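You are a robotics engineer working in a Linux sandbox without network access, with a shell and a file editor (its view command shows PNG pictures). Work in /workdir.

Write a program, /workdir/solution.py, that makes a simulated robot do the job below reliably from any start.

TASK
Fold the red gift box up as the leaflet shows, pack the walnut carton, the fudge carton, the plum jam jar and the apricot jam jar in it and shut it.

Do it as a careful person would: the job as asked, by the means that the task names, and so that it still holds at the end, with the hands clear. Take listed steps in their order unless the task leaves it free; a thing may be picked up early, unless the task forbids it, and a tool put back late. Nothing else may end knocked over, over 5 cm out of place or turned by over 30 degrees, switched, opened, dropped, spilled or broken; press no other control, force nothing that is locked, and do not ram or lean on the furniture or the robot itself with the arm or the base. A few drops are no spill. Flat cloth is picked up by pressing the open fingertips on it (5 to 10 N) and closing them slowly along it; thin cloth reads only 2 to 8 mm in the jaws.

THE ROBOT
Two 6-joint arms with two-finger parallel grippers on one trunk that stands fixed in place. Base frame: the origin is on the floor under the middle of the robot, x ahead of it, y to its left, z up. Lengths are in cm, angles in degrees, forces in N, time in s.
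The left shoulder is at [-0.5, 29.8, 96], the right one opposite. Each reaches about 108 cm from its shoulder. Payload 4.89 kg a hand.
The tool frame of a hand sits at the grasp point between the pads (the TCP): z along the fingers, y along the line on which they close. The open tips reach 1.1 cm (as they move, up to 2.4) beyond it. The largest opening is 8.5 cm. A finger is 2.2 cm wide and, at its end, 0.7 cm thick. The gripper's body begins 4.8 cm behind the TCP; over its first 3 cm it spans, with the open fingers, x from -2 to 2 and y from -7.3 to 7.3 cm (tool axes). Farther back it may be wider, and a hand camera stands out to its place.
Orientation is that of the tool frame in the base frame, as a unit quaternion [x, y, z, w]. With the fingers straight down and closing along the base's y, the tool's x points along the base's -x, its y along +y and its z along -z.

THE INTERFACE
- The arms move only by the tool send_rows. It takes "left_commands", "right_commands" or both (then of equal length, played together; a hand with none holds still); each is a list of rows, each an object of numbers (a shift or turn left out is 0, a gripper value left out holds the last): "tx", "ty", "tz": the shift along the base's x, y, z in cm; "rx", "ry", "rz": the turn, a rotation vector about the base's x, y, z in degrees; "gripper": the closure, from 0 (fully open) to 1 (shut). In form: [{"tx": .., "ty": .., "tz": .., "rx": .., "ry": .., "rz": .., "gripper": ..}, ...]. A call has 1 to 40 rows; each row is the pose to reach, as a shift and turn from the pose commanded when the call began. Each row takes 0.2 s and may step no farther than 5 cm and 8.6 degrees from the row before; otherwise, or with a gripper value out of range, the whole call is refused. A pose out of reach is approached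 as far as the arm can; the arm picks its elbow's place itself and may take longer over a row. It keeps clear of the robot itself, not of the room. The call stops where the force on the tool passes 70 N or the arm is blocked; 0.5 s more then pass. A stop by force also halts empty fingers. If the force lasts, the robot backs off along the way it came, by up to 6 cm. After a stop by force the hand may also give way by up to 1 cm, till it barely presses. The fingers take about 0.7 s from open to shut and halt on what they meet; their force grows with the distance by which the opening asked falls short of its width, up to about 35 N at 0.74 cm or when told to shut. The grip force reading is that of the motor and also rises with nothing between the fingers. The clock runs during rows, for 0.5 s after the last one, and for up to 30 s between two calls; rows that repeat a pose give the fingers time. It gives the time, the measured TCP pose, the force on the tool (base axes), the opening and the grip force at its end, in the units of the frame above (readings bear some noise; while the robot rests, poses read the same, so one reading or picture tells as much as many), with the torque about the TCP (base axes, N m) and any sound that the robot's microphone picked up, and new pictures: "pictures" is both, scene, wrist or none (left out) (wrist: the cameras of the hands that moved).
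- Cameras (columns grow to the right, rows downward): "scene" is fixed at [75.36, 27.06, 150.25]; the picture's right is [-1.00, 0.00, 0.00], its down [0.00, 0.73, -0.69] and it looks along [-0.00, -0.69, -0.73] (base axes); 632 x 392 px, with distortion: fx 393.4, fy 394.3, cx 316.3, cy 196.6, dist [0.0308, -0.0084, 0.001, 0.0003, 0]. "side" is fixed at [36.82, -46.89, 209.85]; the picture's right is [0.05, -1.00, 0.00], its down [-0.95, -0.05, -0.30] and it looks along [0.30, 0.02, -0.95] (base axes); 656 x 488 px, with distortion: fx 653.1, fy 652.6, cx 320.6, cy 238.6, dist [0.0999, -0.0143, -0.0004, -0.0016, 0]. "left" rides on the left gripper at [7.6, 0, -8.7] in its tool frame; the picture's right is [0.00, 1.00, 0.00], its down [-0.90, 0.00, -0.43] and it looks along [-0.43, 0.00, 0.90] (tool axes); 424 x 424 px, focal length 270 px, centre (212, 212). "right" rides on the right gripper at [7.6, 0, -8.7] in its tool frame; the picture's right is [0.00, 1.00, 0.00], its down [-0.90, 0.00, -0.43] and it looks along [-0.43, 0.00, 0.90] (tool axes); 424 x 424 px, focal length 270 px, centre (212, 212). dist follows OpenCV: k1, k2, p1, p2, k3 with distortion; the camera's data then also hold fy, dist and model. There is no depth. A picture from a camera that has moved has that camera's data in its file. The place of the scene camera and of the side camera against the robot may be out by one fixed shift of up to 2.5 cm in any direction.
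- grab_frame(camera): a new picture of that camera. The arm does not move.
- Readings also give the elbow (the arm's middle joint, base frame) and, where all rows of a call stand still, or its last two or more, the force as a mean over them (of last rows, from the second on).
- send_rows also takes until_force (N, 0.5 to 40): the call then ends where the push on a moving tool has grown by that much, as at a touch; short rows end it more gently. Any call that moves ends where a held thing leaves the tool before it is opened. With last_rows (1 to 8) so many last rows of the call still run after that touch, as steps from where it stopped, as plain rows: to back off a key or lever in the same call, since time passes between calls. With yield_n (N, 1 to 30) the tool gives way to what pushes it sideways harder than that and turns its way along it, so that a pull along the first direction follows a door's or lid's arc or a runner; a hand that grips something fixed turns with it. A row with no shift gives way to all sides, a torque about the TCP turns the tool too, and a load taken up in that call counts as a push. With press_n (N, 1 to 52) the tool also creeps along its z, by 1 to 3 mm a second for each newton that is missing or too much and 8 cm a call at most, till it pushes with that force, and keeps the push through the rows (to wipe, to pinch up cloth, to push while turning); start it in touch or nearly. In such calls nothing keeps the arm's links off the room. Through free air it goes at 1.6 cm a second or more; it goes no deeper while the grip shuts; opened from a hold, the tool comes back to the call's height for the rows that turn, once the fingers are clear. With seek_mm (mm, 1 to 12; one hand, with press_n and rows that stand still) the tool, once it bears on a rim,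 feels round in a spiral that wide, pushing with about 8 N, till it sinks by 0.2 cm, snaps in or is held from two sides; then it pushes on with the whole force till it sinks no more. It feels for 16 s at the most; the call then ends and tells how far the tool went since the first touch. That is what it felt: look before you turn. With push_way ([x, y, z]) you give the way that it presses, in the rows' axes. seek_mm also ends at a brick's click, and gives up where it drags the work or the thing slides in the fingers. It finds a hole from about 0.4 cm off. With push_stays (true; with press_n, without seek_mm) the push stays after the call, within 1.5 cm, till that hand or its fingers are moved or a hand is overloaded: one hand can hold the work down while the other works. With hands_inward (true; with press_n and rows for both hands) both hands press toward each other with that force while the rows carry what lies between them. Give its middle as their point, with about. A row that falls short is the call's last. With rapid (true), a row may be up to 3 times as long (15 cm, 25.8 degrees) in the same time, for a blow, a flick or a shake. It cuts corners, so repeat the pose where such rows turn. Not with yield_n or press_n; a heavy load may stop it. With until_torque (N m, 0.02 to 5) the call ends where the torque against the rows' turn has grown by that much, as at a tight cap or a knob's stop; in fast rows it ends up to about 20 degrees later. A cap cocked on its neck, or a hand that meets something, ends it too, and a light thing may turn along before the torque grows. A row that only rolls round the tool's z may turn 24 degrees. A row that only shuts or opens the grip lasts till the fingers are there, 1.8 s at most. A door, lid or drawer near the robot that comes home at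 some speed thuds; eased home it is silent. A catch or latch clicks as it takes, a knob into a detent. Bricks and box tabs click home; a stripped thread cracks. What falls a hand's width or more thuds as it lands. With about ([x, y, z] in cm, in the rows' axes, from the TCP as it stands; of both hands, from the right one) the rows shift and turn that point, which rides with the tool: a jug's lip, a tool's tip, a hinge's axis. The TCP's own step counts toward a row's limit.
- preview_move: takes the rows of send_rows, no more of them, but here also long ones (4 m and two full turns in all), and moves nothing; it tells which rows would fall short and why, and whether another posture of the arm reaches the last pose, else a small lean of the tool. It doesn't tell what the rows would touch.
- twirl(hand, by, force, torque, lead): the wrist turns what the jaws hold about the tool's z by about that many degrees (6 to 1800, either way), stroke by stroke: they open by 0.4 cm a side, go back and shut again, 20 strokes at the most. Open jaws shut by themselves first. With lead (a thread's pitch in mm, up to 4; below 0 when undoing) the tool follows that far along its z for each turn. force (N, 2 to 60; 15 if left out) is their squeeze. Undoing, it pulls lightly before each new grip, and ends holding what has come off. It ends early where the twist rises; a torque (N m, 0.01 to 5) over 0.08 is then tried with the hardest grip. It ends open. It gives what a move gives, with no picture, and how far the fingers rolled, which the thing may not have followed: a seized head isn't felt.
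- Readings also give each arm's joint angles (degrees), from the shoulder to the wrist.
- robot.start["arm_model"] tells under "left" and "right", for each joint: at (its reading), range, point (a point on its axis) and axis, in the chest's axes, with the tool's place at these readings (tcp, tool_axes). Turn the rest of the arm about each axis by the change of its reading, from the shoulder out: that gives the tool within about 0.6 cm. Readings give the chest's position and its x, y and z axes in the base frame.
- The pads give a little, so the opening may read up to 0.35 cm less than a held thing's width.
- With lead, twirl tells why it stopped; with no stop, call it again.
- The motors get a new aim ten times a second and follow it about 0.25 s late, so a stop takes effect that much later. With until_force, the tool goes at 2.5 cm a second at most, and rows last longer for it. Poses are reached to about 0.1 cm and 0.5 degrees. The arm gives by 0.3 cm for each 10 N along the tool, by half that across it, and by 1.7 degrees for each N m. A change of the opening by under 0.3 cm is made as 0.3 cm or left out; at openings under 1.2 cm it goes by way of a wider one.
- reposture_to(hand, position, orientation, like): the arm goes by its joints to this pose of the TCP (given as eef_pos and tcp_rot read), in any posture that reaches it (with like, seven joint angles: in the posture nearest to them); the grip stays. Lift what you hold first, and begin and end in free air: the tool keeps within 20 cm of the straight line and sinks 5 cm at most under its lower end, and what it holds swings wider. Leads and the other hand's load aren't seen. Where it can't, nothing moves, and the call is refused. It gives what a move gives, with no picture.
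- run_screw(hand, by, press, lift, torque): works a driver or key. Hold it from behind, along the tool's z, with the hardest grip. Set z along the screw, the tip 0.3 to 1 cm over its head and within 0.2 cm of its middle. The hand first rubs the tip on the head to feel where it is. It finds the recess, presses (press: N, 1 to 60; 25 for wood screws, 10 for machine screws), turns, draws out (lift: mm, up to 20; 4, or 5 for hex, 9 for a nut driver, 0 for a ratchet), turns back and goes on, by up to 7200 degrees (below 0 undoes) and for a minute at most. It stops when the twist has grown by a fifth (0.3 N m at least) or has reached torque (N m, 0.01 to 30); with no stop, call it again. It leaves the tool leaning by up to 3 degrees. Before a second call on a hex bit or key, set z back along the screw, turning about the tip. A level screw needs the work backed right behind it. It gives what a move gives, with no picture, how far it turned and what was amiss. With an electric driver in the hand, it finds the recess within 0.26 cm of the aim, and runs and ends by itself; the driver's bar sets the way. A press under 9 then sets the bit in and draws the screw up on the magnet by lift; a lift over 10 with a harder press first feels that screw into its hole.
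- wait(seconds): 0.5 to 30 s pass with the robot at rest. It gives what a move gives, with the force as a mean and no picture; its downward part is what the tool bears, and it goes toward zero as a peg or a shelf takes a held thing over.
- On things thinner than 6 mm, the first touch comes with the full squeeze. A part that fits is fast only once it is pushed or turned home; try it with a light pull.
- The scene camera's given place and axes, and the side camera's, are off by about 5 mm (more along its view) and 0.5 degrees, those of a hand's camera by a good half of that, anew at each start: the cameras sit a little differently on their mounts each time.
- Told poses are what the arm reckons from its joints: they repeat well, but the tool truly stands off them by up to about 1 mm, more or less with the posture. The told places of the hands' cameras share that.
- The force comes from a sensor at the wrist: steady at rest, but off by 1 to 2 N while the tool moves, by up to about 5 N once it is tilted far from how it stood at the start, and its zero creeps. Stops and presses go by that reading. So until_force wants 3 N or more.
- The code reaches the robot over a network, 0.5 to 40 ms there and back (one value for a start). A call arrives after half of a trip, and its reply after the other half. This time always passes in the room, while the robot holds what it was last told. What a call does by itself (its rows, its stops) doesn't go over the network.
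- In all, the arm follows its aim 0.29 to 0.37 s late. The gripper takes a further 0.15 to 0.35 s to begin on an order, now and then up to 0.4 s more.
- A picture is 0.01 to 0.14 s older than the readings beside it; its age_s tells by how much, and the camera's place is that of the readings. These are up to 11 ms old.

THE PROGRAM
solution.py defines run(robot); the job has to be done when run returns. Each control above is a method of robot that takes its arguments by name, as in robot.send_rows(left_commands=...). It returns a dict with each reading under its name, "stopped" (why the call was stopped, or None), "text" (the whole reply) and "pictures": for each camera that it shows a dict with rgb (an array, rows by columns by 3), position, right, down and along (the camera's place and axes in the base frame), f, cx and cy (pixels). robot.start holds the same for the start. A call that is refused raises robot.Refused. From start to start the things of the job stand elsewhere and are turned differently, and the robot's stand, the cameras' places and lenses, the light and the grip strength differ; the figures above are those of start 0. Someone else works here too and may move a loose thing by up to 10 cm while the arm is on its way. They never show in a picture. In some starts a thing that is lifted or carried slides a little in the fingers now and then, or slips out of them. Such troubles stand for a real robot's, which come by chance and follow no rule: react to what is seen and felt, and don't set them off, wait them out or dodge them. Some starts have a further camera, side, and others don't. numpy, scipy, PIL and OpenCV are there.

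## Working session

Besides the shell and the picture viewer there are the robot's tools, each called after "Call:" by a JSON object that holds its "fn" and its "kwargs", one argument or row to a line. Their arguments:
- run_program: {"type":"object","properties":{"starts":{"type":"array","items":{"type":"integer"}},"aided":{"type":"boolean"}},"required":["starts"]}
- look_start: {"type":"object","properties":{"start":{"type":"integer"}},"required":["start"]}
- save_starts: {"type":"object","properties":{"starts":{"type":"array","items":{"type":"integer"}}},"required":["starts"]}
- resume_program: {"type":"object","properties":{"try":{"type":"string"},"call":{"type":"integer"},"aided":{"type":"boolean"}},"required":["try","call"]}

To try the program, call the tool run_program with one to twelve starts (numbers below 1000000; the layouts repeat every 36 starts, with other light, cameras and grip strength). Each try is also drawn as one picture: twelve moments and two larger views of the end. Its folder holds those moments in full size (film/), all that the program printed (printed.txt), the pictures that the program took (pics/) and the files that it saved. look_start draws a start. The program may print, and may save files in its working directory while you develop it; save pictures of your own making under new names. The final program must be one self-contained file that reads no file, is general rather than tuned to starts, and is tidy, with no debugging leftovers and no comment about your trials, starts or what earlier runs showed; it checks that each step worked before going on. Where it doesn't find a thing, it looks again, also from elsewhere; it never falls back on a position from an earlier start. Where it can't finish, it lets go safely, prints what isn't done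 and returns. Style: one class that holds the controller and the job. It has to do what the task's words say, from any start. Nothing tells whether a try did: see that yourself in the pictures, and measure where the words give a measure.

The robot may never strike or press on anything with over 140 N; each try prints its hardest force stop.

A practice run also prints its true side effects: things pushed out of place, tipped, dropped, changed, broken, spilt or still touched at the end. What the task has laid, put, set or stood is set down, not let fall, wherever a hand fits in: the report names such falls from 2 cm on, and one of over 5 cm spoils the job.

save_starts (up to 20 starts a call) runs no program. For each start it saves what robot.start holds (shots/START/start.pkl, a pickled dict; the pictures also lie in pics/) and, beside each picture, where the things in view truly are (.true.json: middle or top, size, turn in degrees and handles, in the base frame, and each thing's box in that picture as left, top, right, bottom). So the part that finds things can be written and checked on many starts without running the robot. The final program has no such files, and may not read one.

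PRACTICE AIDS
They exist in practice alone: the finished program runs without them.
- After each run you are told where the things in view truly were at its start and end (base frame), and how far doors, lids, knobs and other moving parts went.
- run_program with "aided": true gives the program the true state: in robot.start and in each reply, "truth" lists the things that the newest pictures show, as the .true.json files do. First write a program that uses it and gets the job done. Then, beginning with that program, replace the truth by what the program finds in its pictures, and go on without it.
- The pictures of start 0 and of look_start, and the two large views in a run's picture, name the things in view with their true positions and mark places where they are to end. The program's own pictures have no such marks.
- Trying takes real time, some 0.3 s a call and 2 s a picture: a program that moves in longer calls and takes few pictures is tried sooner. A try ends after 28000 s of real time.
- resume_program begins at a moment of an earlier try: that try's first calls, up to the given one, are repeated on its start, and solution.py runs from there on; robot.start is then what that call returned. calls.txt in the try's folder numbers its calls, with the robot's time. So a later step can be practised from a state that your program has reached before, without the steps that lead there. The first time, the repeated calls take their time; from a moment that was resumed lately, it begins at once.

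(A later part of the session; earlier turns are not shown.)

```bash
cd /workdir && ls && ls src dev tools && wc -l src/*.py && cat src/a_head.py
```

```text
__pycache__
dev
dev_aided_backup
pics
runs
shots
solution.py
src
start0
tools
view
dev:
e1.py
e10.py
e11.py
e12.py
e13.py
e14.py
e15.py
e16.py
e17.py
e18.py
e19.py
e2.py
e20.py
e3.py
e4.py
e5.py
e6.py
e7.py
e8.py
e9.py
faults1.py
faults2.py
final_072.py
final_086.py
final_087.py
job.py
lib.py
src_061
src_062
src_068
src_072
src_082
src_085
src_087
tell.py
x1.py
x2.py
x3.py
x4.py
x5.py
x6.py
x7.py
x8.py

src:
a_head.py
b_motion.py
c_vision.py
d_job.py
z_debug.py

tools:
arms.py
build.py
ed.py
fresh.py
geo.py
kin.py
lg.sh
mk.sh
mont.py
off.py
rect.py
sn.sh
sum.py
summ.py
t1.py
t2.py
t3.py
t4.py
t5.py
t6.py
t7.py
t8.py
  129 src/a_head.py
  161 src/b_motion.py
  312 src/c_vision.py
  694 src/d_job.py
   88 src/z_debug.py
 1384 total
"""Folds the red gift box, packs two cartons and two jam jars in it and shuts it.

Lengths are in cm, angles in degrees, forces in N. The box has its own frame: its origin is
on the table under the middle of the bottom, u runs toward the lid, v to the left and w up.
"""
import math
import re

import cv2
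import numpy as np
from scipy.optimize import least_squares
from scipy.spatial.transform import Rotation

LEFT, RIGHT = 'left', 'right'
HANDS = (LEFT, RIGHT)
SIDE = {LEFT: 1, RIGHT: -1}
OTHER = {LEFT: RIGHT, RIGHT: LEFT}
X, Y, Z = np.eye(3)
DOWN = np.diag([-1.0, 1.0, -1.0])

STILL = (None,)
OPEN, SHUT = 8.52, 0.0

TIP = 2.42                                  # the shut fingertips beyond the TCP
FINGER = 1.1                                # half a finger's width
STIFFNESS = np.array([66.0, 66.0, 33.0])    # of the arm along the tool's axes, N per cm
CAMERA_AT = np.array([7.6, 0.0, -8.7])      # a hand's camera in its tool frame
CAMERA_AXES = Rotation.from_euler('zy', [90, -25.5], degrees=True).as_matrix()

TABLE = 74.0
CARD = 0.27
HALF = CARD / 2
WORK_PLACE = dict(x=68.0, y=-23.0, yaw=0.0)  # where both arms reach all of the blank
TRAY_PLACE = dict(x=73.0, y=-22.0, yaw=0.0)  # where both have room in front of the lid
STAND_BY = {LEFT: np.array([55.0, 25.0, 104.0]), RIGHT: np.array([58.0, -55.0, 104.0])}
SHELF = [np.array([x, y], float) for y in (-78, -69) for x in (65, 74, 83)]  # spots for goods that are in the way

# Sights that cover the table: the camera's place, the point it looks at and its roll.
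SURVEY = [
    ((66, -50, 116), (86, -52, TABLE), 0),
    ((78, -24, 116), (80, -42, TABLE), -75),
    ((66, -18, 114), (92, -12, TABLE), 0),
    ((68, -42, 116), (80, -15, TABLE), 75),
    ((68, -32, 116), (86, -32, TABLE), 0),
]

# Where the hands' cameras go, from the middle of the box, to see its flaps.
BLANK_EYES = {LEFT: (-6, 20, 38), RIGHT: (-6, -20, 38)}
TRAY_EYES = {LEFT: (-12, 20, 40), RIGHT: (-12, -20, 40)}
LID_EYES = {LEFT: (-7, 26, 33), RIGHT: (-20, -8, 34)}
IN_SIGHT = ((66, -28, TABLE), (74, -14, TABLE))  # how far they can follow the box


def vec(*values):
    return np.array(values, float)


def unit(v):
    return np.asarray(v, float) / np.linalg.norm(v)


def heading(angle):
    return vec(math.cos(math.radians(angle)), math.sin(math.radians(angle)))


def turn(axis, angle):
    """Rotation matrix about an axis."""
    return cv2.Rodrigues(unit(axis) * math.radians(angle))[0]


def tool_axes(fingers, closing):
    """Tool orientation from the direction of the fingers and the line on which they close."""
    z = unit(fingers)
    y = unit(closing - z * (closing @ z))
    return np.column_stack([np.cross(y, z), y, z])


def tip_length(gap):
    """How far the fingertips reach beyond the TCP at an opening."""
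    return math.sqrt(5.7 ** 2 - (gap / 2 - 0.55) ** 2) - 3.25


def closure(gap):
    return float(np.interp(gap, [0, 2.08, 4.28, 6.4, 8.52], [1, 0.75, 0.5, 0.25, 0]))


def cutting_plan():
    """The flat blank: panel -> (parent, point on the crease, outward direction, outline)."""
    def mirror(points):
        return points + [(u, -v) for u, v in points[::-1]]

    plan = {
        'bottom': (None, None, None, mirror([(-6.15, 9.8), (6.15, 9.8)])),
        'front wall': ('bottom', (-6.15, 0), (-1, 0), mirror([(-6.15, 9.5), (-12.7, 9.5)])),
        'back wall': ('bottom', (6.15, 0), (1, 0), mirror([(6.15, 9.5), (12.7, 9.5)])),
        'lid': ('back wall', (12.7, 0), (1, 0), mirror([(12.7, 8.7), (24.7, 8.7)])),
        'tuck': ('lid', (24.7, 0), (1, 0), mirror([(24.7, 8.2), (28.6, 8.2), (30.0, 7.6), (30.6, 6.2)])),
    }
    ear = [(6.4, 9.5), (12.45, 9.5), (12.25, 12.7), (10.9, 15.15), (6.4, 15.15)]
    wing = [(12.9, 8.7), (13.7, 10.7), (15.65, 12.7), (18.1, 14.35), (21.9, 14.35), (24.0, 8.7)]
    for hand, s in SIDE.items():
        for name, parent, crease, outline in (
                ('front ear', 'front wall', 9.5, [(-u, v) for u, v in ear]),
                ('back ear', 'back wall', 9.5, ear),
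                ('outer wall', 'bottom', 9.8, [(-6.25, 9.8), (6.25, 9.8), (6.25, 16.43), (-6.25, 16.43)]),
                ('rim', f'{hand} outer wall', 16.43, [(-6.25, 16.43), (6.25, 16.43), (6.25, 17.12), (-6.25, 17.12)]),
                ('inner wall', f'{hand} rim', 17.12, [(-5.8, 17.12), (5.8, 17.12), (5.55, 23.45), (-5.55, 23.45)]),
                ('wing', 'lid', 8.7, wing)):
            plan[f'{hand} {name}'] = (parent, (0, crease * s), (0, s), [(u, v * s) for u, v in outline])
    return plan


PANELS = cutting_plan()
FLAPS = [name for name in PANELS if name != 'bottom']
TRAY = [name for name in FLAPS if name.split()[-1] in ('wall', 'ear', 'rim')]
PLACE = ['x', 'y', 'yaw']

# name -> (range of hues, least saturations to try, size, height at which the colour begins)
GOODS = {
    'walnut carton': ((80, 170), (0.2, 0.13, 0.08), (7.5, 4.5, 2.2), 0.0),
    'fudge carton': ((31, 65), (0.45, 0.36, 0.28), (7.5, 4.5, 2.2), 0.0),
    'plum jam jar': ((250, 310), (0.28, 0.18), (4.2, 4.2, 4.1), 3.1),
    'apricot jam jar': ((13, 35), (0.6, 0.5, 0.4), (4.2, 4.2, 4.1), 2.4),
}
PACKED_U = dict(zip(GOODS, (0.4, 0.4, 3.0, -2.2)))
CARTON_V = 5.2  # the cartons lie on either side of the jars, with a gap at the wall for the lid's wing


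class GiftBoxPacker:
```

```bash
cd /workdir && cat src/b_motion.py
```

```text
    """Arm control, sight and the job. A step that goes wrong raises RuntimeError."""

    def __init__(self, robot):
        self.robot = robot
        self.reply = robot.start
        self.aims = {hand: self.pose(hand) for hand in HANDS}
        self.mounts = {hand: np.zeros(6) for hand in HANDS}
        self.box = None
        self.locked = {}
        self.goods = {}
        self.pressing = {}
        self.carrying = False
        self.lid_pressed = False
        self.heard = ''

    # ------------------------------------------------------------ arms

    def pose(self, hand):
        return vec(*self.reply[f'{hand}_eef_pos']), Rotation.from_quat(self.reply[f'{hand}_tcp_rot']).as_matrix()

    def force(self, hand):
        return vec(*self.reply[f'{hand}_contact_force'])

    def gap(self, hand):
        return self.reply[f'{hand}_finger_gap']

    def pushed_for(self, hand):
        """The pose that a loaded arm is aiming at."""
        position, axes = self.pose(hand)
        return position - axes @ (self.force(hand) @ axes / STIFFNESS), axes

    def interpolate(self, ways, step, twist):
        """Cuts waypoints (position, axes, opening; None keeps the last) into rows, in time for all hands."""
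        poses = {hand: [(*self.aims[hand], None)] for hand in ways}
        for targets in zip(*ways.values()):
            legs = []
            for hand, target in zip(ways, targets):
                position, axes, gap = (*target, None, None)[:3]
                start, start_axes, _ = poses[hand][-1]
                shift = np.zeros(3) if position is None else position - start
                spin = np.zeros(3) if axes is None else Rotation.from_matrix(axes @ start_axes.T).as_rotvec()
                legs.append((hand, start, start_axes, shift, spin, gap))
            count = max(math.ceil(max(np.linalg.norm(shift) / step, np.degrees(np.linalg.norm(spin)) / twist, 1) - 1e-6)
                        for _, _, _, shift, spin, _ in legs)
            for hand, start, start_axes, shift, spin, gap in legs:
                poses[hand] += [(start + shift * k / count, cv2.Rodrigues(spin * k / count)[0] @ start_axes, gap)
                                for k in range(1, count + 1)]
        return {hand: way[1:] for hand, way in poses.items()}

    def row(self, hand, position, axes, gap=None):
        start, start_axes = self.aims[hand]
        spin = Rotation.from_matrix(axes @ start_axes.T).as_rotvec(degrees=True)
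        row = dict(zip(('tx', 'ty', 'tz', 'rx', 'ry', 'rz'), map(float, (*(position - start), *spin))))
        return row if gap is None else {**row, 'gripper': closure(gap)}

    def play(self, ways, step=4.0, twist=8.0, **options):
        """Moves hands through their waypoints together. True if it ended early at a touch."""
        poses = self.interpolate(ways, step, twist)
        self.pressing = {hand: force for hand, force in self.pressing.items() if hand not in ways}
        part = {hand: way[:36] for hand, way in poses.items()}
        self.reply = self.robot.send_rows(
            **{f'{hand}_commands': [self.row(hand, *pose) for pose in way] for hand, way in part.items()}, **options)
        stopped, text = self.reply['stopped'], self.reply['text']
        self.heard += ' '.join(re.findall(r'heard: .*', text))
        short = 'out of reach' in text
        for hand, way in part.items():
            if stopped or short:
                self.aims[hand] = self.pose(hand)
            else:
                self.aims[hand] = self.pushed_for(hand) if 'press_n' in options else way[-1][:2]
        done = 36
        if short:
            raise RuntimeError('a pose was out of reach')
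        if stopped and 'left the tool' in stopped:
            if self.carrying:
                raise RuntimeError('the load slipped out of the fingers')
            done = int(re.search(r'row (\d+)', stopped).group(1))
            poses = {hand: way if done < len(way) else way + way[-1:] for hand, way in poses.items()}
            for hand, force in list(self.pressing.items()):
                self.hold_down(hand, force)
        elif stopped and 'changed by' in stopped:
            return True
        elif stopped:
            raise RuntimeError('the arm met something')
        rest = {hand: way[done:] for hand, way in poses.items()}
        return all(rest.values()) and self.play(rest, step, twist, **options)

    def move(self, hand, *way, **options):
        return self.play({hand: way}, **options)

    def grip(self, hand, gap):
        self.move(hand, (None, None, gap))

    def reach(self, targets, **options):
        """Moves through free air to {hand: (position, axes[, opening])} and makes sure of arriving."""
        self.play({hand: [target, STILL] for hand, target in targets.items()}, **options)
        for _ in range(4):
            poses = {hand: self.pose(hand) for hand in targets}
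            late = {hand: target for hand, target in targets.items()
                    if np.linalg.norm(poses[hand][0] - target[0]) > 0.12
                    or Rotation.from_matrix(poses[hand][1] @ target[1].T).magnitude() > math.radians(0.8)}
            if not late:
                return
            if any(np.linalg.norm(self.force(hand)) > 12 for hand in late):
                raise RuntimeError('the arm met something')
            self.play({hand: [STILL] * 3 for hand in late})
            self.aims.update({hand: self.pose(hand) for hand in late})
            self.play({hand: [target, STILL] for hand, target in late.items()})
        if any(np.linalg.norm(self.pose(hand)[0] - target[0]) > 0.4 for hand, target in targets.items()):
            raise RuntimeError('the arm did not arrive')

    def rise(self, hand, height):
        position = self.aims[hand][0]
        if position[2] < TABLE + height - 0.1:
            self.move(hand, (vec(*position[:2], TABLE + height),))

    def travel(self, hand, position, axes, gap=None, height=14):
        """Up to a height over the table, across, and straight down to a pose."""
        self.rise(hand, height)
        self.reach({hand: (vec(*position[:2], max(position[2], TABLE + height)), axes, gap)})
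        self.reach({hand: (position, axes)}, step=3.0)

    def back_off(self, hand, distance):
        position, axes = self.aims[hand]
        self.move(hand, (position - distance * axes[:, 2],))

    def press_down(self, hand, force, gap=None, rows=7, **options):
        self.move(hand, *[(None, None, gap)] * rows, press_n=force, push_way=[0, 0, -1], **options)

    def hold_down(self, hand, force, gap=None):
        """Presses down and keeps the push while the other hand works."""
        self.press_down(hand, force, gap, push_stays=True)
        self.pressing[hand] = force

    def bear_on(self, hand, way, force, travel):
        """Inches sideways till the hand pushes with about that force; False if it meets nothing."""
        unloaded, start = self.force(hand), self.aims[hand][0]
        while (self.aims[hand][0] - start) @ way < travel:
            missing = force - (unloaded - self.force(hand)) @ way
            if missing < 0.15 * force:
                return True
            self.move(hand, (self.aims[hand][0] + way * (missing / STIFFNESS[0] + 0.02),), STILL)
        return False

    def lift_off(self, hand, height=14):
        """Ends a press and takes the hand up."""
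        self.move(hand, (self.pose(hand)[0] + 0.6 * Z,), STILL)
        self.aims[hand] = self.pose(hand)
        self.rise(hand, height)

    def stand_by(self, hand):
        """Takes a hand out of the other one's way."""
        self.rise(hand, 24)
        self.reach({hand: (STAND_BY[hand], DOWN, OPEN)})

    def can_reach(self, hand, *poses):
        text = self.robot.preview_move(**{f'{hand}_commands': [self.row(hand, *pose) for pose in poses]})['text']
        return 'short by' not in text

    def dwell(self, seconds):
        self.reply = self.robot.wait(seconds=seconds)
```

```bash
cd /workdir && cat src/d_job.py | head -420
```

```text
    # ------------------------------------------------------------ trying and checking

    def ensure(self, what, action, done, tries=4):
        """Does an action till its check holds; after trouble it lets go and looks at the box anew."""
        trouble = 'the check failed'
        for _ in range(tries):
            if done():
                return
            try:
                action()
            except RuntimeError as error:
                trouble = error
                self.let_go()
                self.inspect({name: self.box[name] for name in FLAPS if name not in self.locked})
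                self.stand_by(LEFT)
        if not done():
            raise RuntimeError(f'could not {what}: {trouble}')

    def let_go(self):
        """Sets down what is carried, opens both hands a little and takes them up and apart."""
        loaded, self.carrying = self.carrying and self.gap(RIGHT) > 3.5, False
        for hand in sorted(HANDS, key=lambda h: (h in self.pressing, -self.pose(h)[0][2])):
            try:
                if loaded and hand == RIGHT:
                    self.move(hand, (vec(*self.pose(hand)[0][:2], TABLE + 2.6),), until_force=4, step=0.4)
                self.grip(hand, min(self.gap(hand) + 1.5, OPEN))
                self.lift_off(hand, 28)
                self.stand_by(hand)
            except RuntimeError:
                continue

    # ------------------------------------------------------------ moving the goods

    def grasp_pose(self, name, place, lean, floor=0.0):
        """The tool at goods that lie at (x, y, yaw), leaning about the line on which the jaws close."""
        axes = turn(Z, place[2]) @ turn(Y, -lean) @ DOWN
        tips = vec(*place[:2], TABLE + floor + (0.9 if 'carton' in name else 2.8))
        return tips - tip_length(4.3) * axes[:, 2], axes

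    def bearing(self, name):
        """The direction in which the right arm stretches toward one of the goods."""
        x, y, _ = self.goods[name]
        return math.degrees(math.atan2(max(y + 42, 0), x))

    def least_lean(self, name):
        """How far the right hand has to lean to grip one of the goods; infinite if that is too far off."""
        place = self.goods[name]
        if 'jar' in name:
            place[2] = self.bearing(name)
        for lean in (20, 27, 34, 41):
            position, axes = self.grasp_pose(name, place + (1, 0, 0), lean)
            if self.can_reach(RIGHT, (position + 12 * Z, axes), (position, axes)):
                return lean
        return math.inf

    def draw_closer(self, name):
        """Draws a carton that is too far off to be gripped toward the robot, under the shut fingertips."""
        place, bearing = self.goods[name], self.bearing(name)
        top = vec(*place[:2] - 1.8 * heading(place[2]), TABLE + GOODS[name][2][2] + 0.4)
        for lean in (41, 48, 55) if 'carton' in name else ():
            axes = turn(Z, bearing) @ turn(Y, -lean) @ DOWN
            position = top - axes @ vec(FINGER, 0, TIP)
            if self.can_reach(RIGHT, (position + 12 * Z, axes), (position - 0.6 * Z, axes)):
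                break
        else:
            raise RuntimeError(f'the {name} is out of reach')
        stroke = vec(*-7 * heading(bearing), 0)
        self.travel(RIGHT, position, axes, SHUT)
        self.press_down(RIGHT, 5)
        self.move(RIGHT, (self.aims[RIGHT][0] + stroke,), STILL, step=0.5, press_n=5, push_way=[0, 0, -1])
        self.lift_off(RIGHT)
        self.goods[name] = place + stroke

    def holds(self, name):
        return abs(self.gap(RIGHT) - GOODS[name][2][1]) < 0.45

    def pick(self, name, height):
        """Looks at one of the goods from close by, takes it and returns the tool's lean."""
        for _ in range(8):
            if self.is_near_box(name):
                raise RuntimeError(f'the {name} lies too near the walls of the box')
            lean, before = self.least_lean(name), self.goods[name].copy()
            if lean == math.inf:
                self.draw_closer(name)
                continue
            position, axes = self.grasp_pose(name, before, lean)
            self.travel(RIGHT, position + 8 * Z - 3 * axes[:, 2], axes, OPEN, height)
            if not self.spot(name, [self.snap(RIGHT)]):
                self.search(name)
                continue
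            if np.linalg.norm(self.goods[name][:2] - before[:2]) > 1.5:
                continue
            if 'jar' in name:
                self.goods[name][2] = before[2]
            position, axes = self.grasp_pose(name, self.goods[name], lean)
            self.reach({RIGHT: (position + 3.5 * Z, axes, 7.2)})
            if not self.move(RIGHT, (position,), until_force=6):
                self.grip(RIGHT, SHUT)
                if self.holds(name):
                    self.carrying = True
                    return lean
            self.grip(RIGHT, 7.2)
        raise RuntimeError(f'the {name} could not be gripped')

    def headroom(self, name, start, end):
        """How high a load has to be carried to clear the other goods between two places."""
        way = [start[:2] + (end[:2] - start[:2]) * k for k in np.linspace(0, 1, 30)]
        return 1.2 + max([GOODS[other][2][2] for other, place in self.goods.items()
                          if other != name and np.linalg.norm(way - place[:2], axis=1).min() < 8] + [CARD])

    def carry(self, name, *way):
        self.move(RIGHT, *way, STILL, step=2.5, twist=6.0)
        if not self.holds(name):
            raise RuntimeError(f'the {name} slipped out of the fingers')

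    def set_down(self, name, position, gap):
        """Lowers the load till it stands, and lets go of it."""
        self.carrying = False
        self.move(RIGHT, (position - 0.6 * Z,), until_force=4, step=0.4)
        if not self.holds(name):
            raise RuntimeError(f'the {name} slipped out of the fingers')
        self.grip(RIGHT, gap)
        self.lift_off(RIGHT, 10)

    def put_aside(self, name):
        others = [place[:2] for other, place in self.goods.items() if other != name]
        free = [spot for spot in SHELF if all(np.linalg.norm(spot - place) > 8.4 for place in others)]
        if not free:
            raise RuntimeError(f'there is no free spot for the {name}')
        lean = self.pick(name, 14)
        start = self.goods[name]
        spot = min(free, key=lambda s: self.headroom(name, start, s))
        lift = self.headroom(name, start, spot) * Z
        position, axes = self.grasp_pose(name, vec(*spot, 0), lean)
        self.carry(name, (self.aims[RIGHT][0] + lift,), (position + lift, axes), (position + 1.2 * Z,))
        self.set_down(name, position, 7.2)
        self.goods[name] = vec(*spot, 0)

    def in_the_way(self, name):
        x, y, _ = self.goods[name]
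        return y > -66 and (x < 81 or y > -47.5)

    def clear_work_place(self):
        for name in reversed(GOODS):
            self.ensure(f'put the {name} aside', lambda: self.put_aside(name), lambda: not self.in_the_way(name))

    # ------------------------------------------------------------ creasing the blank

    def off_place(self, place=WORK_PLACE):
        return math.hypot(self.box['x'] - place['x'], self.box['y'] - place['y'])

    def in_place(self, place):
        return self.off_place(place) < 1.5 and abs(self.box['yaw'] - place['yaw']) < 5

    def slide_blank(self):
        """Draws the blank toward the work place under the open fingertips, which slip a little on it."""
        shift = vec(WORK_PLACE['x'] + 3.5 - self.box['x'], WORK_PLACE['y'] - self.box['y'], 0)
        stroke = shift * min(1.4, 10 / np.linalg.norm(shift))
        start = self.at(1, 0, CARD + tip_length(OPEN) + 0.4) - stroke * 0.15
        self.travel(RIGHT, start, self.box_axes() @ DOWN, OPEN)
        self.press_down(RIGHT, 8, rows=5)
        self.move(RIGHT, (self.aims[RIGHT][0] + stroke,), step=0.8, press_n=8, push_way=[0, 0, -1])
        self.lift_off(RIGHT)
        self.box.update(x=self.box['x'] + 0.65 * stroke[0], y=self.box['y'] + 0.65 * stroke[1])
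        self.inspect(eyes={RIGHT: (-6, -6, 40)})

    def hold(self, hand, u, v, tilt=25, gap=4.3, force=42):
        """Presses the blank on the table, the hand leaning to its own side, and keeps the push."""
        side = SIDE[hand]
        axes = turn(Z, side * max(side * self.box['yaw'], 0)) @ turn(X, -tilt * side) @ turn(Z, -90 * side) @ DOWN
        tips = self.at(u, v * side, CARD + 0.4 + FINGER * math.sin(math.radians(tilt)))
        self.travel(hand, tips - tip_length(gap) * axes[:, 2], axes, gap, 19)
        self.hold_down(hand, force)

    def pry(self, hand, flap, u, v, radius, dwell=0):
        """Lifts a flat flap by the friction of a finger's side on its edge, then pushes it on from below.

        With a time to dwell it bends the flap past upright and holds it there; else it only starts the crease."""
        outward = self.box_axes() @ vec(*PANELS[flap][2], 0)
        edge = self.at(u, v, TIP)
        self.travel(hand, edge + (FINGER + 0.5) * outward, tool_axes(-Z, np.cross(outward, Z)), SHUT)
        flat = bool(self.box[flap] < 8)
        if flat and not self.bear_on(hand, -outward, 14, 1.6):
            raise RuntimeError(f'the edge of the {flap} was not felt')
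        start = self.aims[hand][0] if flat else edge + (FINGER - 0.2) * outward

        def arc(angle, bite):
            along, up = (radius - bite) * heading(angle)
            return start + (along - radius) * outward + up * Z

        lift = [(4, 0.05), (10, 0.1), (17, 0.17), (24, 0.22), (30, 0.27), (30, 0.27), (30, -0.8), (12, -0.8), (1, -0.8)]
        push = [(1, -0.8), (1, 0.1), (1, 0.1), (8, 0.2), (16, 0.25), (24, 0.3), (32, 0.3)]
        push += [(40, 0.4), (48, 0.55), (56, 0.7), (68, 1.1), (84, 1.35), (102, 1.2)] if dwell else [(45, 0.3)]
        way = [arc(*point) for point in lift * flat + push]
        self.move(hand, *[(point,) for point in way])
        if dwell:
            self.dwell(dwell)
        self.move(hand, (way[-1] + (4.5 if dwell else 1.5) * outward,))
        self.lift_off(hand)

    def lift_front_wall(self):
        self.hold(LEFT, 3, 3.5, tilt=30, gap=SHUT)
        self.pry(RIGHT, 'front wall', -12.7, 3.5, 6.55, dwell=1)
        self.lift_off(LEFT)
        self.inspect({'front wall': 55})

    def front_pinch(self, angle, v):
        tips, panel = self.on_panel('front wall', -10.0, v, {'front wall': angle})
        axes = tool_axes(panel[:, 0], -panel[:, 2])
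        return tips - TIP * axes[:, 2], axes

    def take_front_wall(self, v):
        """Pinches the front wall with the right hand and stands it up."""
        now = max(self.box['front wall'], 45)
        position, axes = self.front_pinch(now, v)
        self.travel(RIGHT, position - 4 * axes[:, 2], axes, 4.3, 18)
        self.move(RIGHT, (position,), STILL)
        self.grip(RIGHT, SHUT)
        if not 0.12 < self.gap(RIGHT) < 0.7:
            raise RuntimeError('the front wall is not between the fingers')
        self.move(RIGHT, *[self.front_pinch(a, v) for a in np.linspace(now, 88, 5)[1:]])

    def square_up(self):
        """Takes the blank to the work place by its front wall and sets that crease."""
        self.stand_by(LEFT)
        self.take_front_wall(-3)
        self.box.update(WORK_PLACE)
        self.move(RIGHT, self.front_pinch(90, -3), step=1.5, twist=3.0)
        self.move(RIGHT, *[self.front_pinch(a, -3) for a in (97, 105)])
        self.dwell(7)
        self.move(RIGHT, *[self.front_pinch(a, -3) for a in (90, 80, 70, 60)])
        self.grip(RIGHT, 3.4)
        self.back_off(RIGHT, 4)
        self.inspect({'front wall': 60})

    def lift_inner_wall(self, hand):
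        self.hold(OTHER[hand], 0.5, 3.5)
        self.pry(hand, f'{hand} inner wall', 0, 23.45 * SIDE[hand], 6.33)
        self.lift_off(OTHER[hand])
        self.inspect({f'{hand} inner wall': 15})

    def fold_back_ear(self, hand):
        self.hold(OTHER[hand], 8.6, 3, tilt=30)
        self.pry(hand, f'{hand} back ear', 8.6, 15.15 * SIDE[hand], 5.65, dwell=6)
        self.lift_off(OTHER[hand])
        self.inspect({f'{hand} back ear': 62})

    def fold_front_ear(self, hand):
        """Sweeps a fingertip from outside round the ear, which stands off the table with the front wall."""
        self.hold(OTHER[hand], 1, 3.5)
        way = [self.at(u, v * SIDE[hand], 3.6 + TIP)
               for u, v in ((-12.5, 13.5), (-7, 13.5), (-4.5, 12.5), (-3.5, 11), (-3.5, 10.1), (-3.5, 14))]
        self.travel(hand, way[0], self.box_axes() @ turn(Z, -45 * SIDE[hand]) @ DOWN, SHUT)
        self.move(hand, *[(point,) for point in way[1:-1]], step=1.5)
        self.dwell(6)
        self.move(hand, (way[-1],))
        self.lift_off(hand)
        self.lift_off(OTHER[hand])
        self.inspect({f'{hand} front ear': 59})

    def draw_back_wall(self, hand, angles, gap, radius, lean=0.0, inset=0.0, run_up=0.0):
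        """Draws the back wall up with a fingertip that sweeps along the upper edge of its ear."""
        way = []
        for angle in np.linspace(*angles, int((angles[1] - angles[0]) / 8)):
            forward, up = heading(np.interp(angle, [60, 110], [0, lean]))
            fingers, closing = vec(up, 0, -forward), vec(forward, 0, up)
            u, w = vec(6.15, HALF) + radius * heading(angle)
            v = (10.75 - np.interp(angle, [65, 105], [0, inset])) * SIDE[hand]
            place = vec(u, v, w) - tip_length(gap) * fingers + (-gap / 2 if gap else 0.47) * closing
            way.append((self.at(*place), self.box_axes() @ tool_axes(fingers, closing * SIDE[hand])))
        self.travel(hand, way[0][0] + run_up * self.box_axes() @ X, way[0][1], gap, 16)
        self.move(hand, *way, step=0.6)

    def crease_back_wall(self):
        self.hold(LEFT, -1.5, 2, gap=0.8, force=40)
        self.draw_back_wall(RIGHT, (10 + min(self.box['back wall'], 35), 112), SHUT, 6.35, lean=20, run_up=1.0)
        self.dwell(8)
        self.move(RIGHT, (self.aims[RIGHT][0] + vec(-1, -1, 4),))
        self.move(RIGHT, (self.aims[RIGHT][0] + vec(-2, -6, 6),))
        self.lift_off(LEFT, 19)
        self.inspect({'back wall': 38})

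    def side_pose(self, hand, slope, tips, gap, u=0.0):
        """The tool pointing inward and down across a side wall; tips is (outward, up)."""
        axes = self.box_axes() @ turn(X, -SIDE[hand] * (90 - slope)) @ DOWN
        return self.at(u, tips[0] * SIDE[hand], tips[1]) - tip_length(gap) * axes[:, 2], axes, gap

    def side_wall_point(self, outer, rim, inner, depth):
        """(outward, up) of a point on the inner wall, given the three creases of a side."""
        crease = vec(9.8, HALF) + 6.63 * heading(outer) + 0.69 * heading(outer + rim)
        return crease + depth * heading(outer + rim + inner)

    def crease_outer_wall(self, hand):
        """Gets a finger under the lifted inner wall, takes it loosely and leads the whole side upright."""
        def scoop(v, w):
            return self.side_pose(hand, 45, vec(v, w) + 2.15 * heading(135), 4.3)

        def lead(angle, gap=1.3):
            tips = self.side_wall_point(angle, 7, 17, 3) + 0.6 * heading(angle + 100)
            return self.side_pose(hand, np.interp(angle, [23, 100], [45, 100]), tips, gap)

        self.hold(OTHER[hand], -1.2, 2.5, tilt=25 if hand == RIGHT else 12, gap=0.8, force=40)
        now = self.box[f'{hand} outer wall']
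        if now < 8:
            now = 23
            tips = self.side_wall_point(now, 5, 17, 3)
            self.travel(hand, *scoop(24, 0.55))
            self.move(hand, scoop(22, 0.55), scoop(21.2, 1.5), self.side_pose(hand, 45, tips, 4.3), step=1.5)
        else:
            position, axes, gap = lead(now, 4.3)
            self.travel(hand, position - 5 * axes[:, 2], axes, gap, 22)
            self.move(hand, (position,), step=1.5)
        self.move(hand, (None, None, 1.3), STILL, STILL)
        self.move(hand, *[lead(a) for a in np.linspace(now + 7, 103, 8)])
        self.dwell(9)
        self.move(hand, lead(85), lead(72), lead(60), (None, None, 3.0))
        self.back_off(hand, 5)
        self.rise(hand, 20)
        self.lift_off(OTHER[hand], 20)
        self.inspect({f'{hand} outer wall': 53})

    def right_blank(self):
        """Presses the bottom of a blank that has tipped onto its lid down again."""
        axes = self.box_axes() @ turn(Y, 15) @ DOWN
        position = self.at(1.5, 0, CARD + 0.5) - TIP * axes[:, 2]
        self.travel(RIGHT, position + 8 * Z, axes, SHUT, 24)
        self.move(RIGHT, (position,), STILL, step=0.4, until_force=6)
        self.move(RIGHT, (position + 5 * Z,), step=1.0)
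        self.inspect({'front wall': 58, 'back wall': 40})

    def crease(self, flap, least, action, *args):
        self.ensure(f'crease the {flap}', lambda: action(*args), lambda: self.box[flap] > least)

    def crease_blank(self):
        """Brings the blank to the work place and bends each crease, so that the walls go up together."""
        self.ensure('right the blank', self.right_blank, lambda: not self.box['tip'])
        self.ensure('draw the blank closer', self.slide_blank, lambda: self.off_place() < 5.8, 6)
        self.crease('front wall', 35, self.lift_front_wall)
        self.ensure('square up the blank', self.square_up,
                    lambda: self.in_place(WORK_PLACE) and self.box['front wall'] > 42)
        for hand in HANDS:
            self.ensure(f'lift the {hand} inner wall', lambda: self.lift_inner_wall(hand),
                        lambda: sum(self.box[f'{hand} {part}'] for part in ('outer wall', 'rim', 'inner wall')) > 10)
            self.crease(f'{hand} back ear', 52, self.fold_back_ear, hand)
            self.crease(f'{hand} front ear', 50, self.fold_front_ear, hand)
        self.crease('back wall', 28, self.crease_back_wall)
        for hand in (RIGHT, LEFT):
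            self.crease(f'{hand} outer wall', 46, self.crease_outer_wall, hand)

    # ------------------------------------------------------------ making the tray

    def stand_walls_up(self):
        """Stands front and back wall up; the left hand ends pressing on their two left ears.

        It then spreads its fingers, for walls that lean inward would block the side wall's rim."""
        self.take_front_wall(-5.5)
        self.draw_back_wall(LEFT, (self.box['back wall'] + 7, 116), 7.0, 6.55, inset=1.25)
        self.hold_down(LEFT, 28)
        self.grip(RIGHT, 2.5)
        self.rise(RIGHT, 20)
        self.hold_down(LEFT, 20)
        self.hold_down(LEFT, 20, gap=8.0)
        self.box.update({'front wall': 87, 'back wall': 87})
        self.box.update({f'{hand} {ear} ear': 84 for hand in HANDS for ear in ('front', 'back')})

    def book_pose(self, hand, outer, rim, inner, depth):
        """The jaws astride a side wall's rim, one tip on the outer wall and one on the inner."""
        inside = self.side_wall_point(outer, rim, inner, depth) + HALF * heading(outer + rim + inner - 90)
        outside = vec(9.8, HALF) + 5.2 * heading(outer) + HALF * heading(outer - 90)
        across = inside - outside
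        slope, gap = math.degrees(math.atan2(across[1], across[0])) % 360 - 90, np.linalg.norm(across)
        if slope < 25:
            slope, gap = 25, 5.3
        elif slope > 90:
            slope, gap = 90, -across[0]
        return self.side_pose(hand, slope, inside - gap / 2 * heading(slope + 90), gap, u=0.8)

    def roll_side(self, hand):
        """Lifts a side wall from below and shuts it over its ears like a book, the rim's crease first."""
        self.inspect({f'{hand} outer wall': 40}, {hand: BLANK_EYES[hand]})
        if self.box[f'{hand} outer wall'] < 25:
            raise RuntimeError(f'the ears have pushed the {hand} wall down')
        way = [self.side_pose(hand, 35, tips, SHUT, u=0.8) for tips in ((23, 3.8), (19.5, 3.8), (16.5, 6.3))]
        way += [self.book_pose(hand, *creases) for creases in (
            (55, 3, 17, 1.8), (75, 3, 17, 1.6), (90, 5, 17, 1.5), (91, 25, 20, 1.5), (91, 50, 20, 1.7),
            (91, 72, 22, 2.0), (91, 88, 25, 2.5), (91, 88, 32, 4.0), (91, 88, 42, 5.0), (91, 88, 52, 5.3),
            (91, 68, 82, 5.5), (91, 74, 90, 5.3), (91, 78, 96, 5.0))]
        self.travel(hand, *way[0], 18)
        self.box.update({f'{hand} outer wall': 60, f'{hand} rim': 45, f'{hand} inner wall': 50})
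        self.move(hand, *way[1:], step=1.0, twist=5.0)

    def wall_pose(self, hand, u, w, lean):
        """The jaws astride a finished side wall."""
        axes = self.box_axes() @ turn(Y, -lean) @ DOWN
        return self.at(u, 9.47 * SIDE[hand], w) - TIP * axes[:, 2], axes

    def lock_side(self, hand):
        """Squeezes a side wall shut, eases the grip and presses its rim with the palm till both tabs click."""
        for _ in range(3):
            self.move(hand, self.wall_pose(hand, 2, 2.7, 35))
            self.grip(hand, SHUT)
            self.grip(hand, 0.85)
            for force in (15, 30, 45):
                self.press_down(hand, force)
                if self.heard.count('click') >= 2:
                    self.press_down(hand, 30, rows=35)
                    self.grip(hand, SHUT)
                    self.locked.update({name: 90.0 for name in TRAY if name.startswith(hand)})
                    self.box.update(self.locked)
                    return
            self.grip(hand, 1.6)
            self.move(hand, self.wall_pose(hand, 0, 3.0, 10))
        raise RuntimeError(f'the tabs of the {hand} wall did not click')

    def take_right_wall(self):
        position, axes = self.wall_pose(RIGHT, -1, 4.8, 20)
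        self.travel(RIGHT, position + 4 * Z, axes, 3.6, 22)
        if self.move(RIGHT, (position,), until_force=6):
            raise RuntimeError('the fingers met the rim')
```

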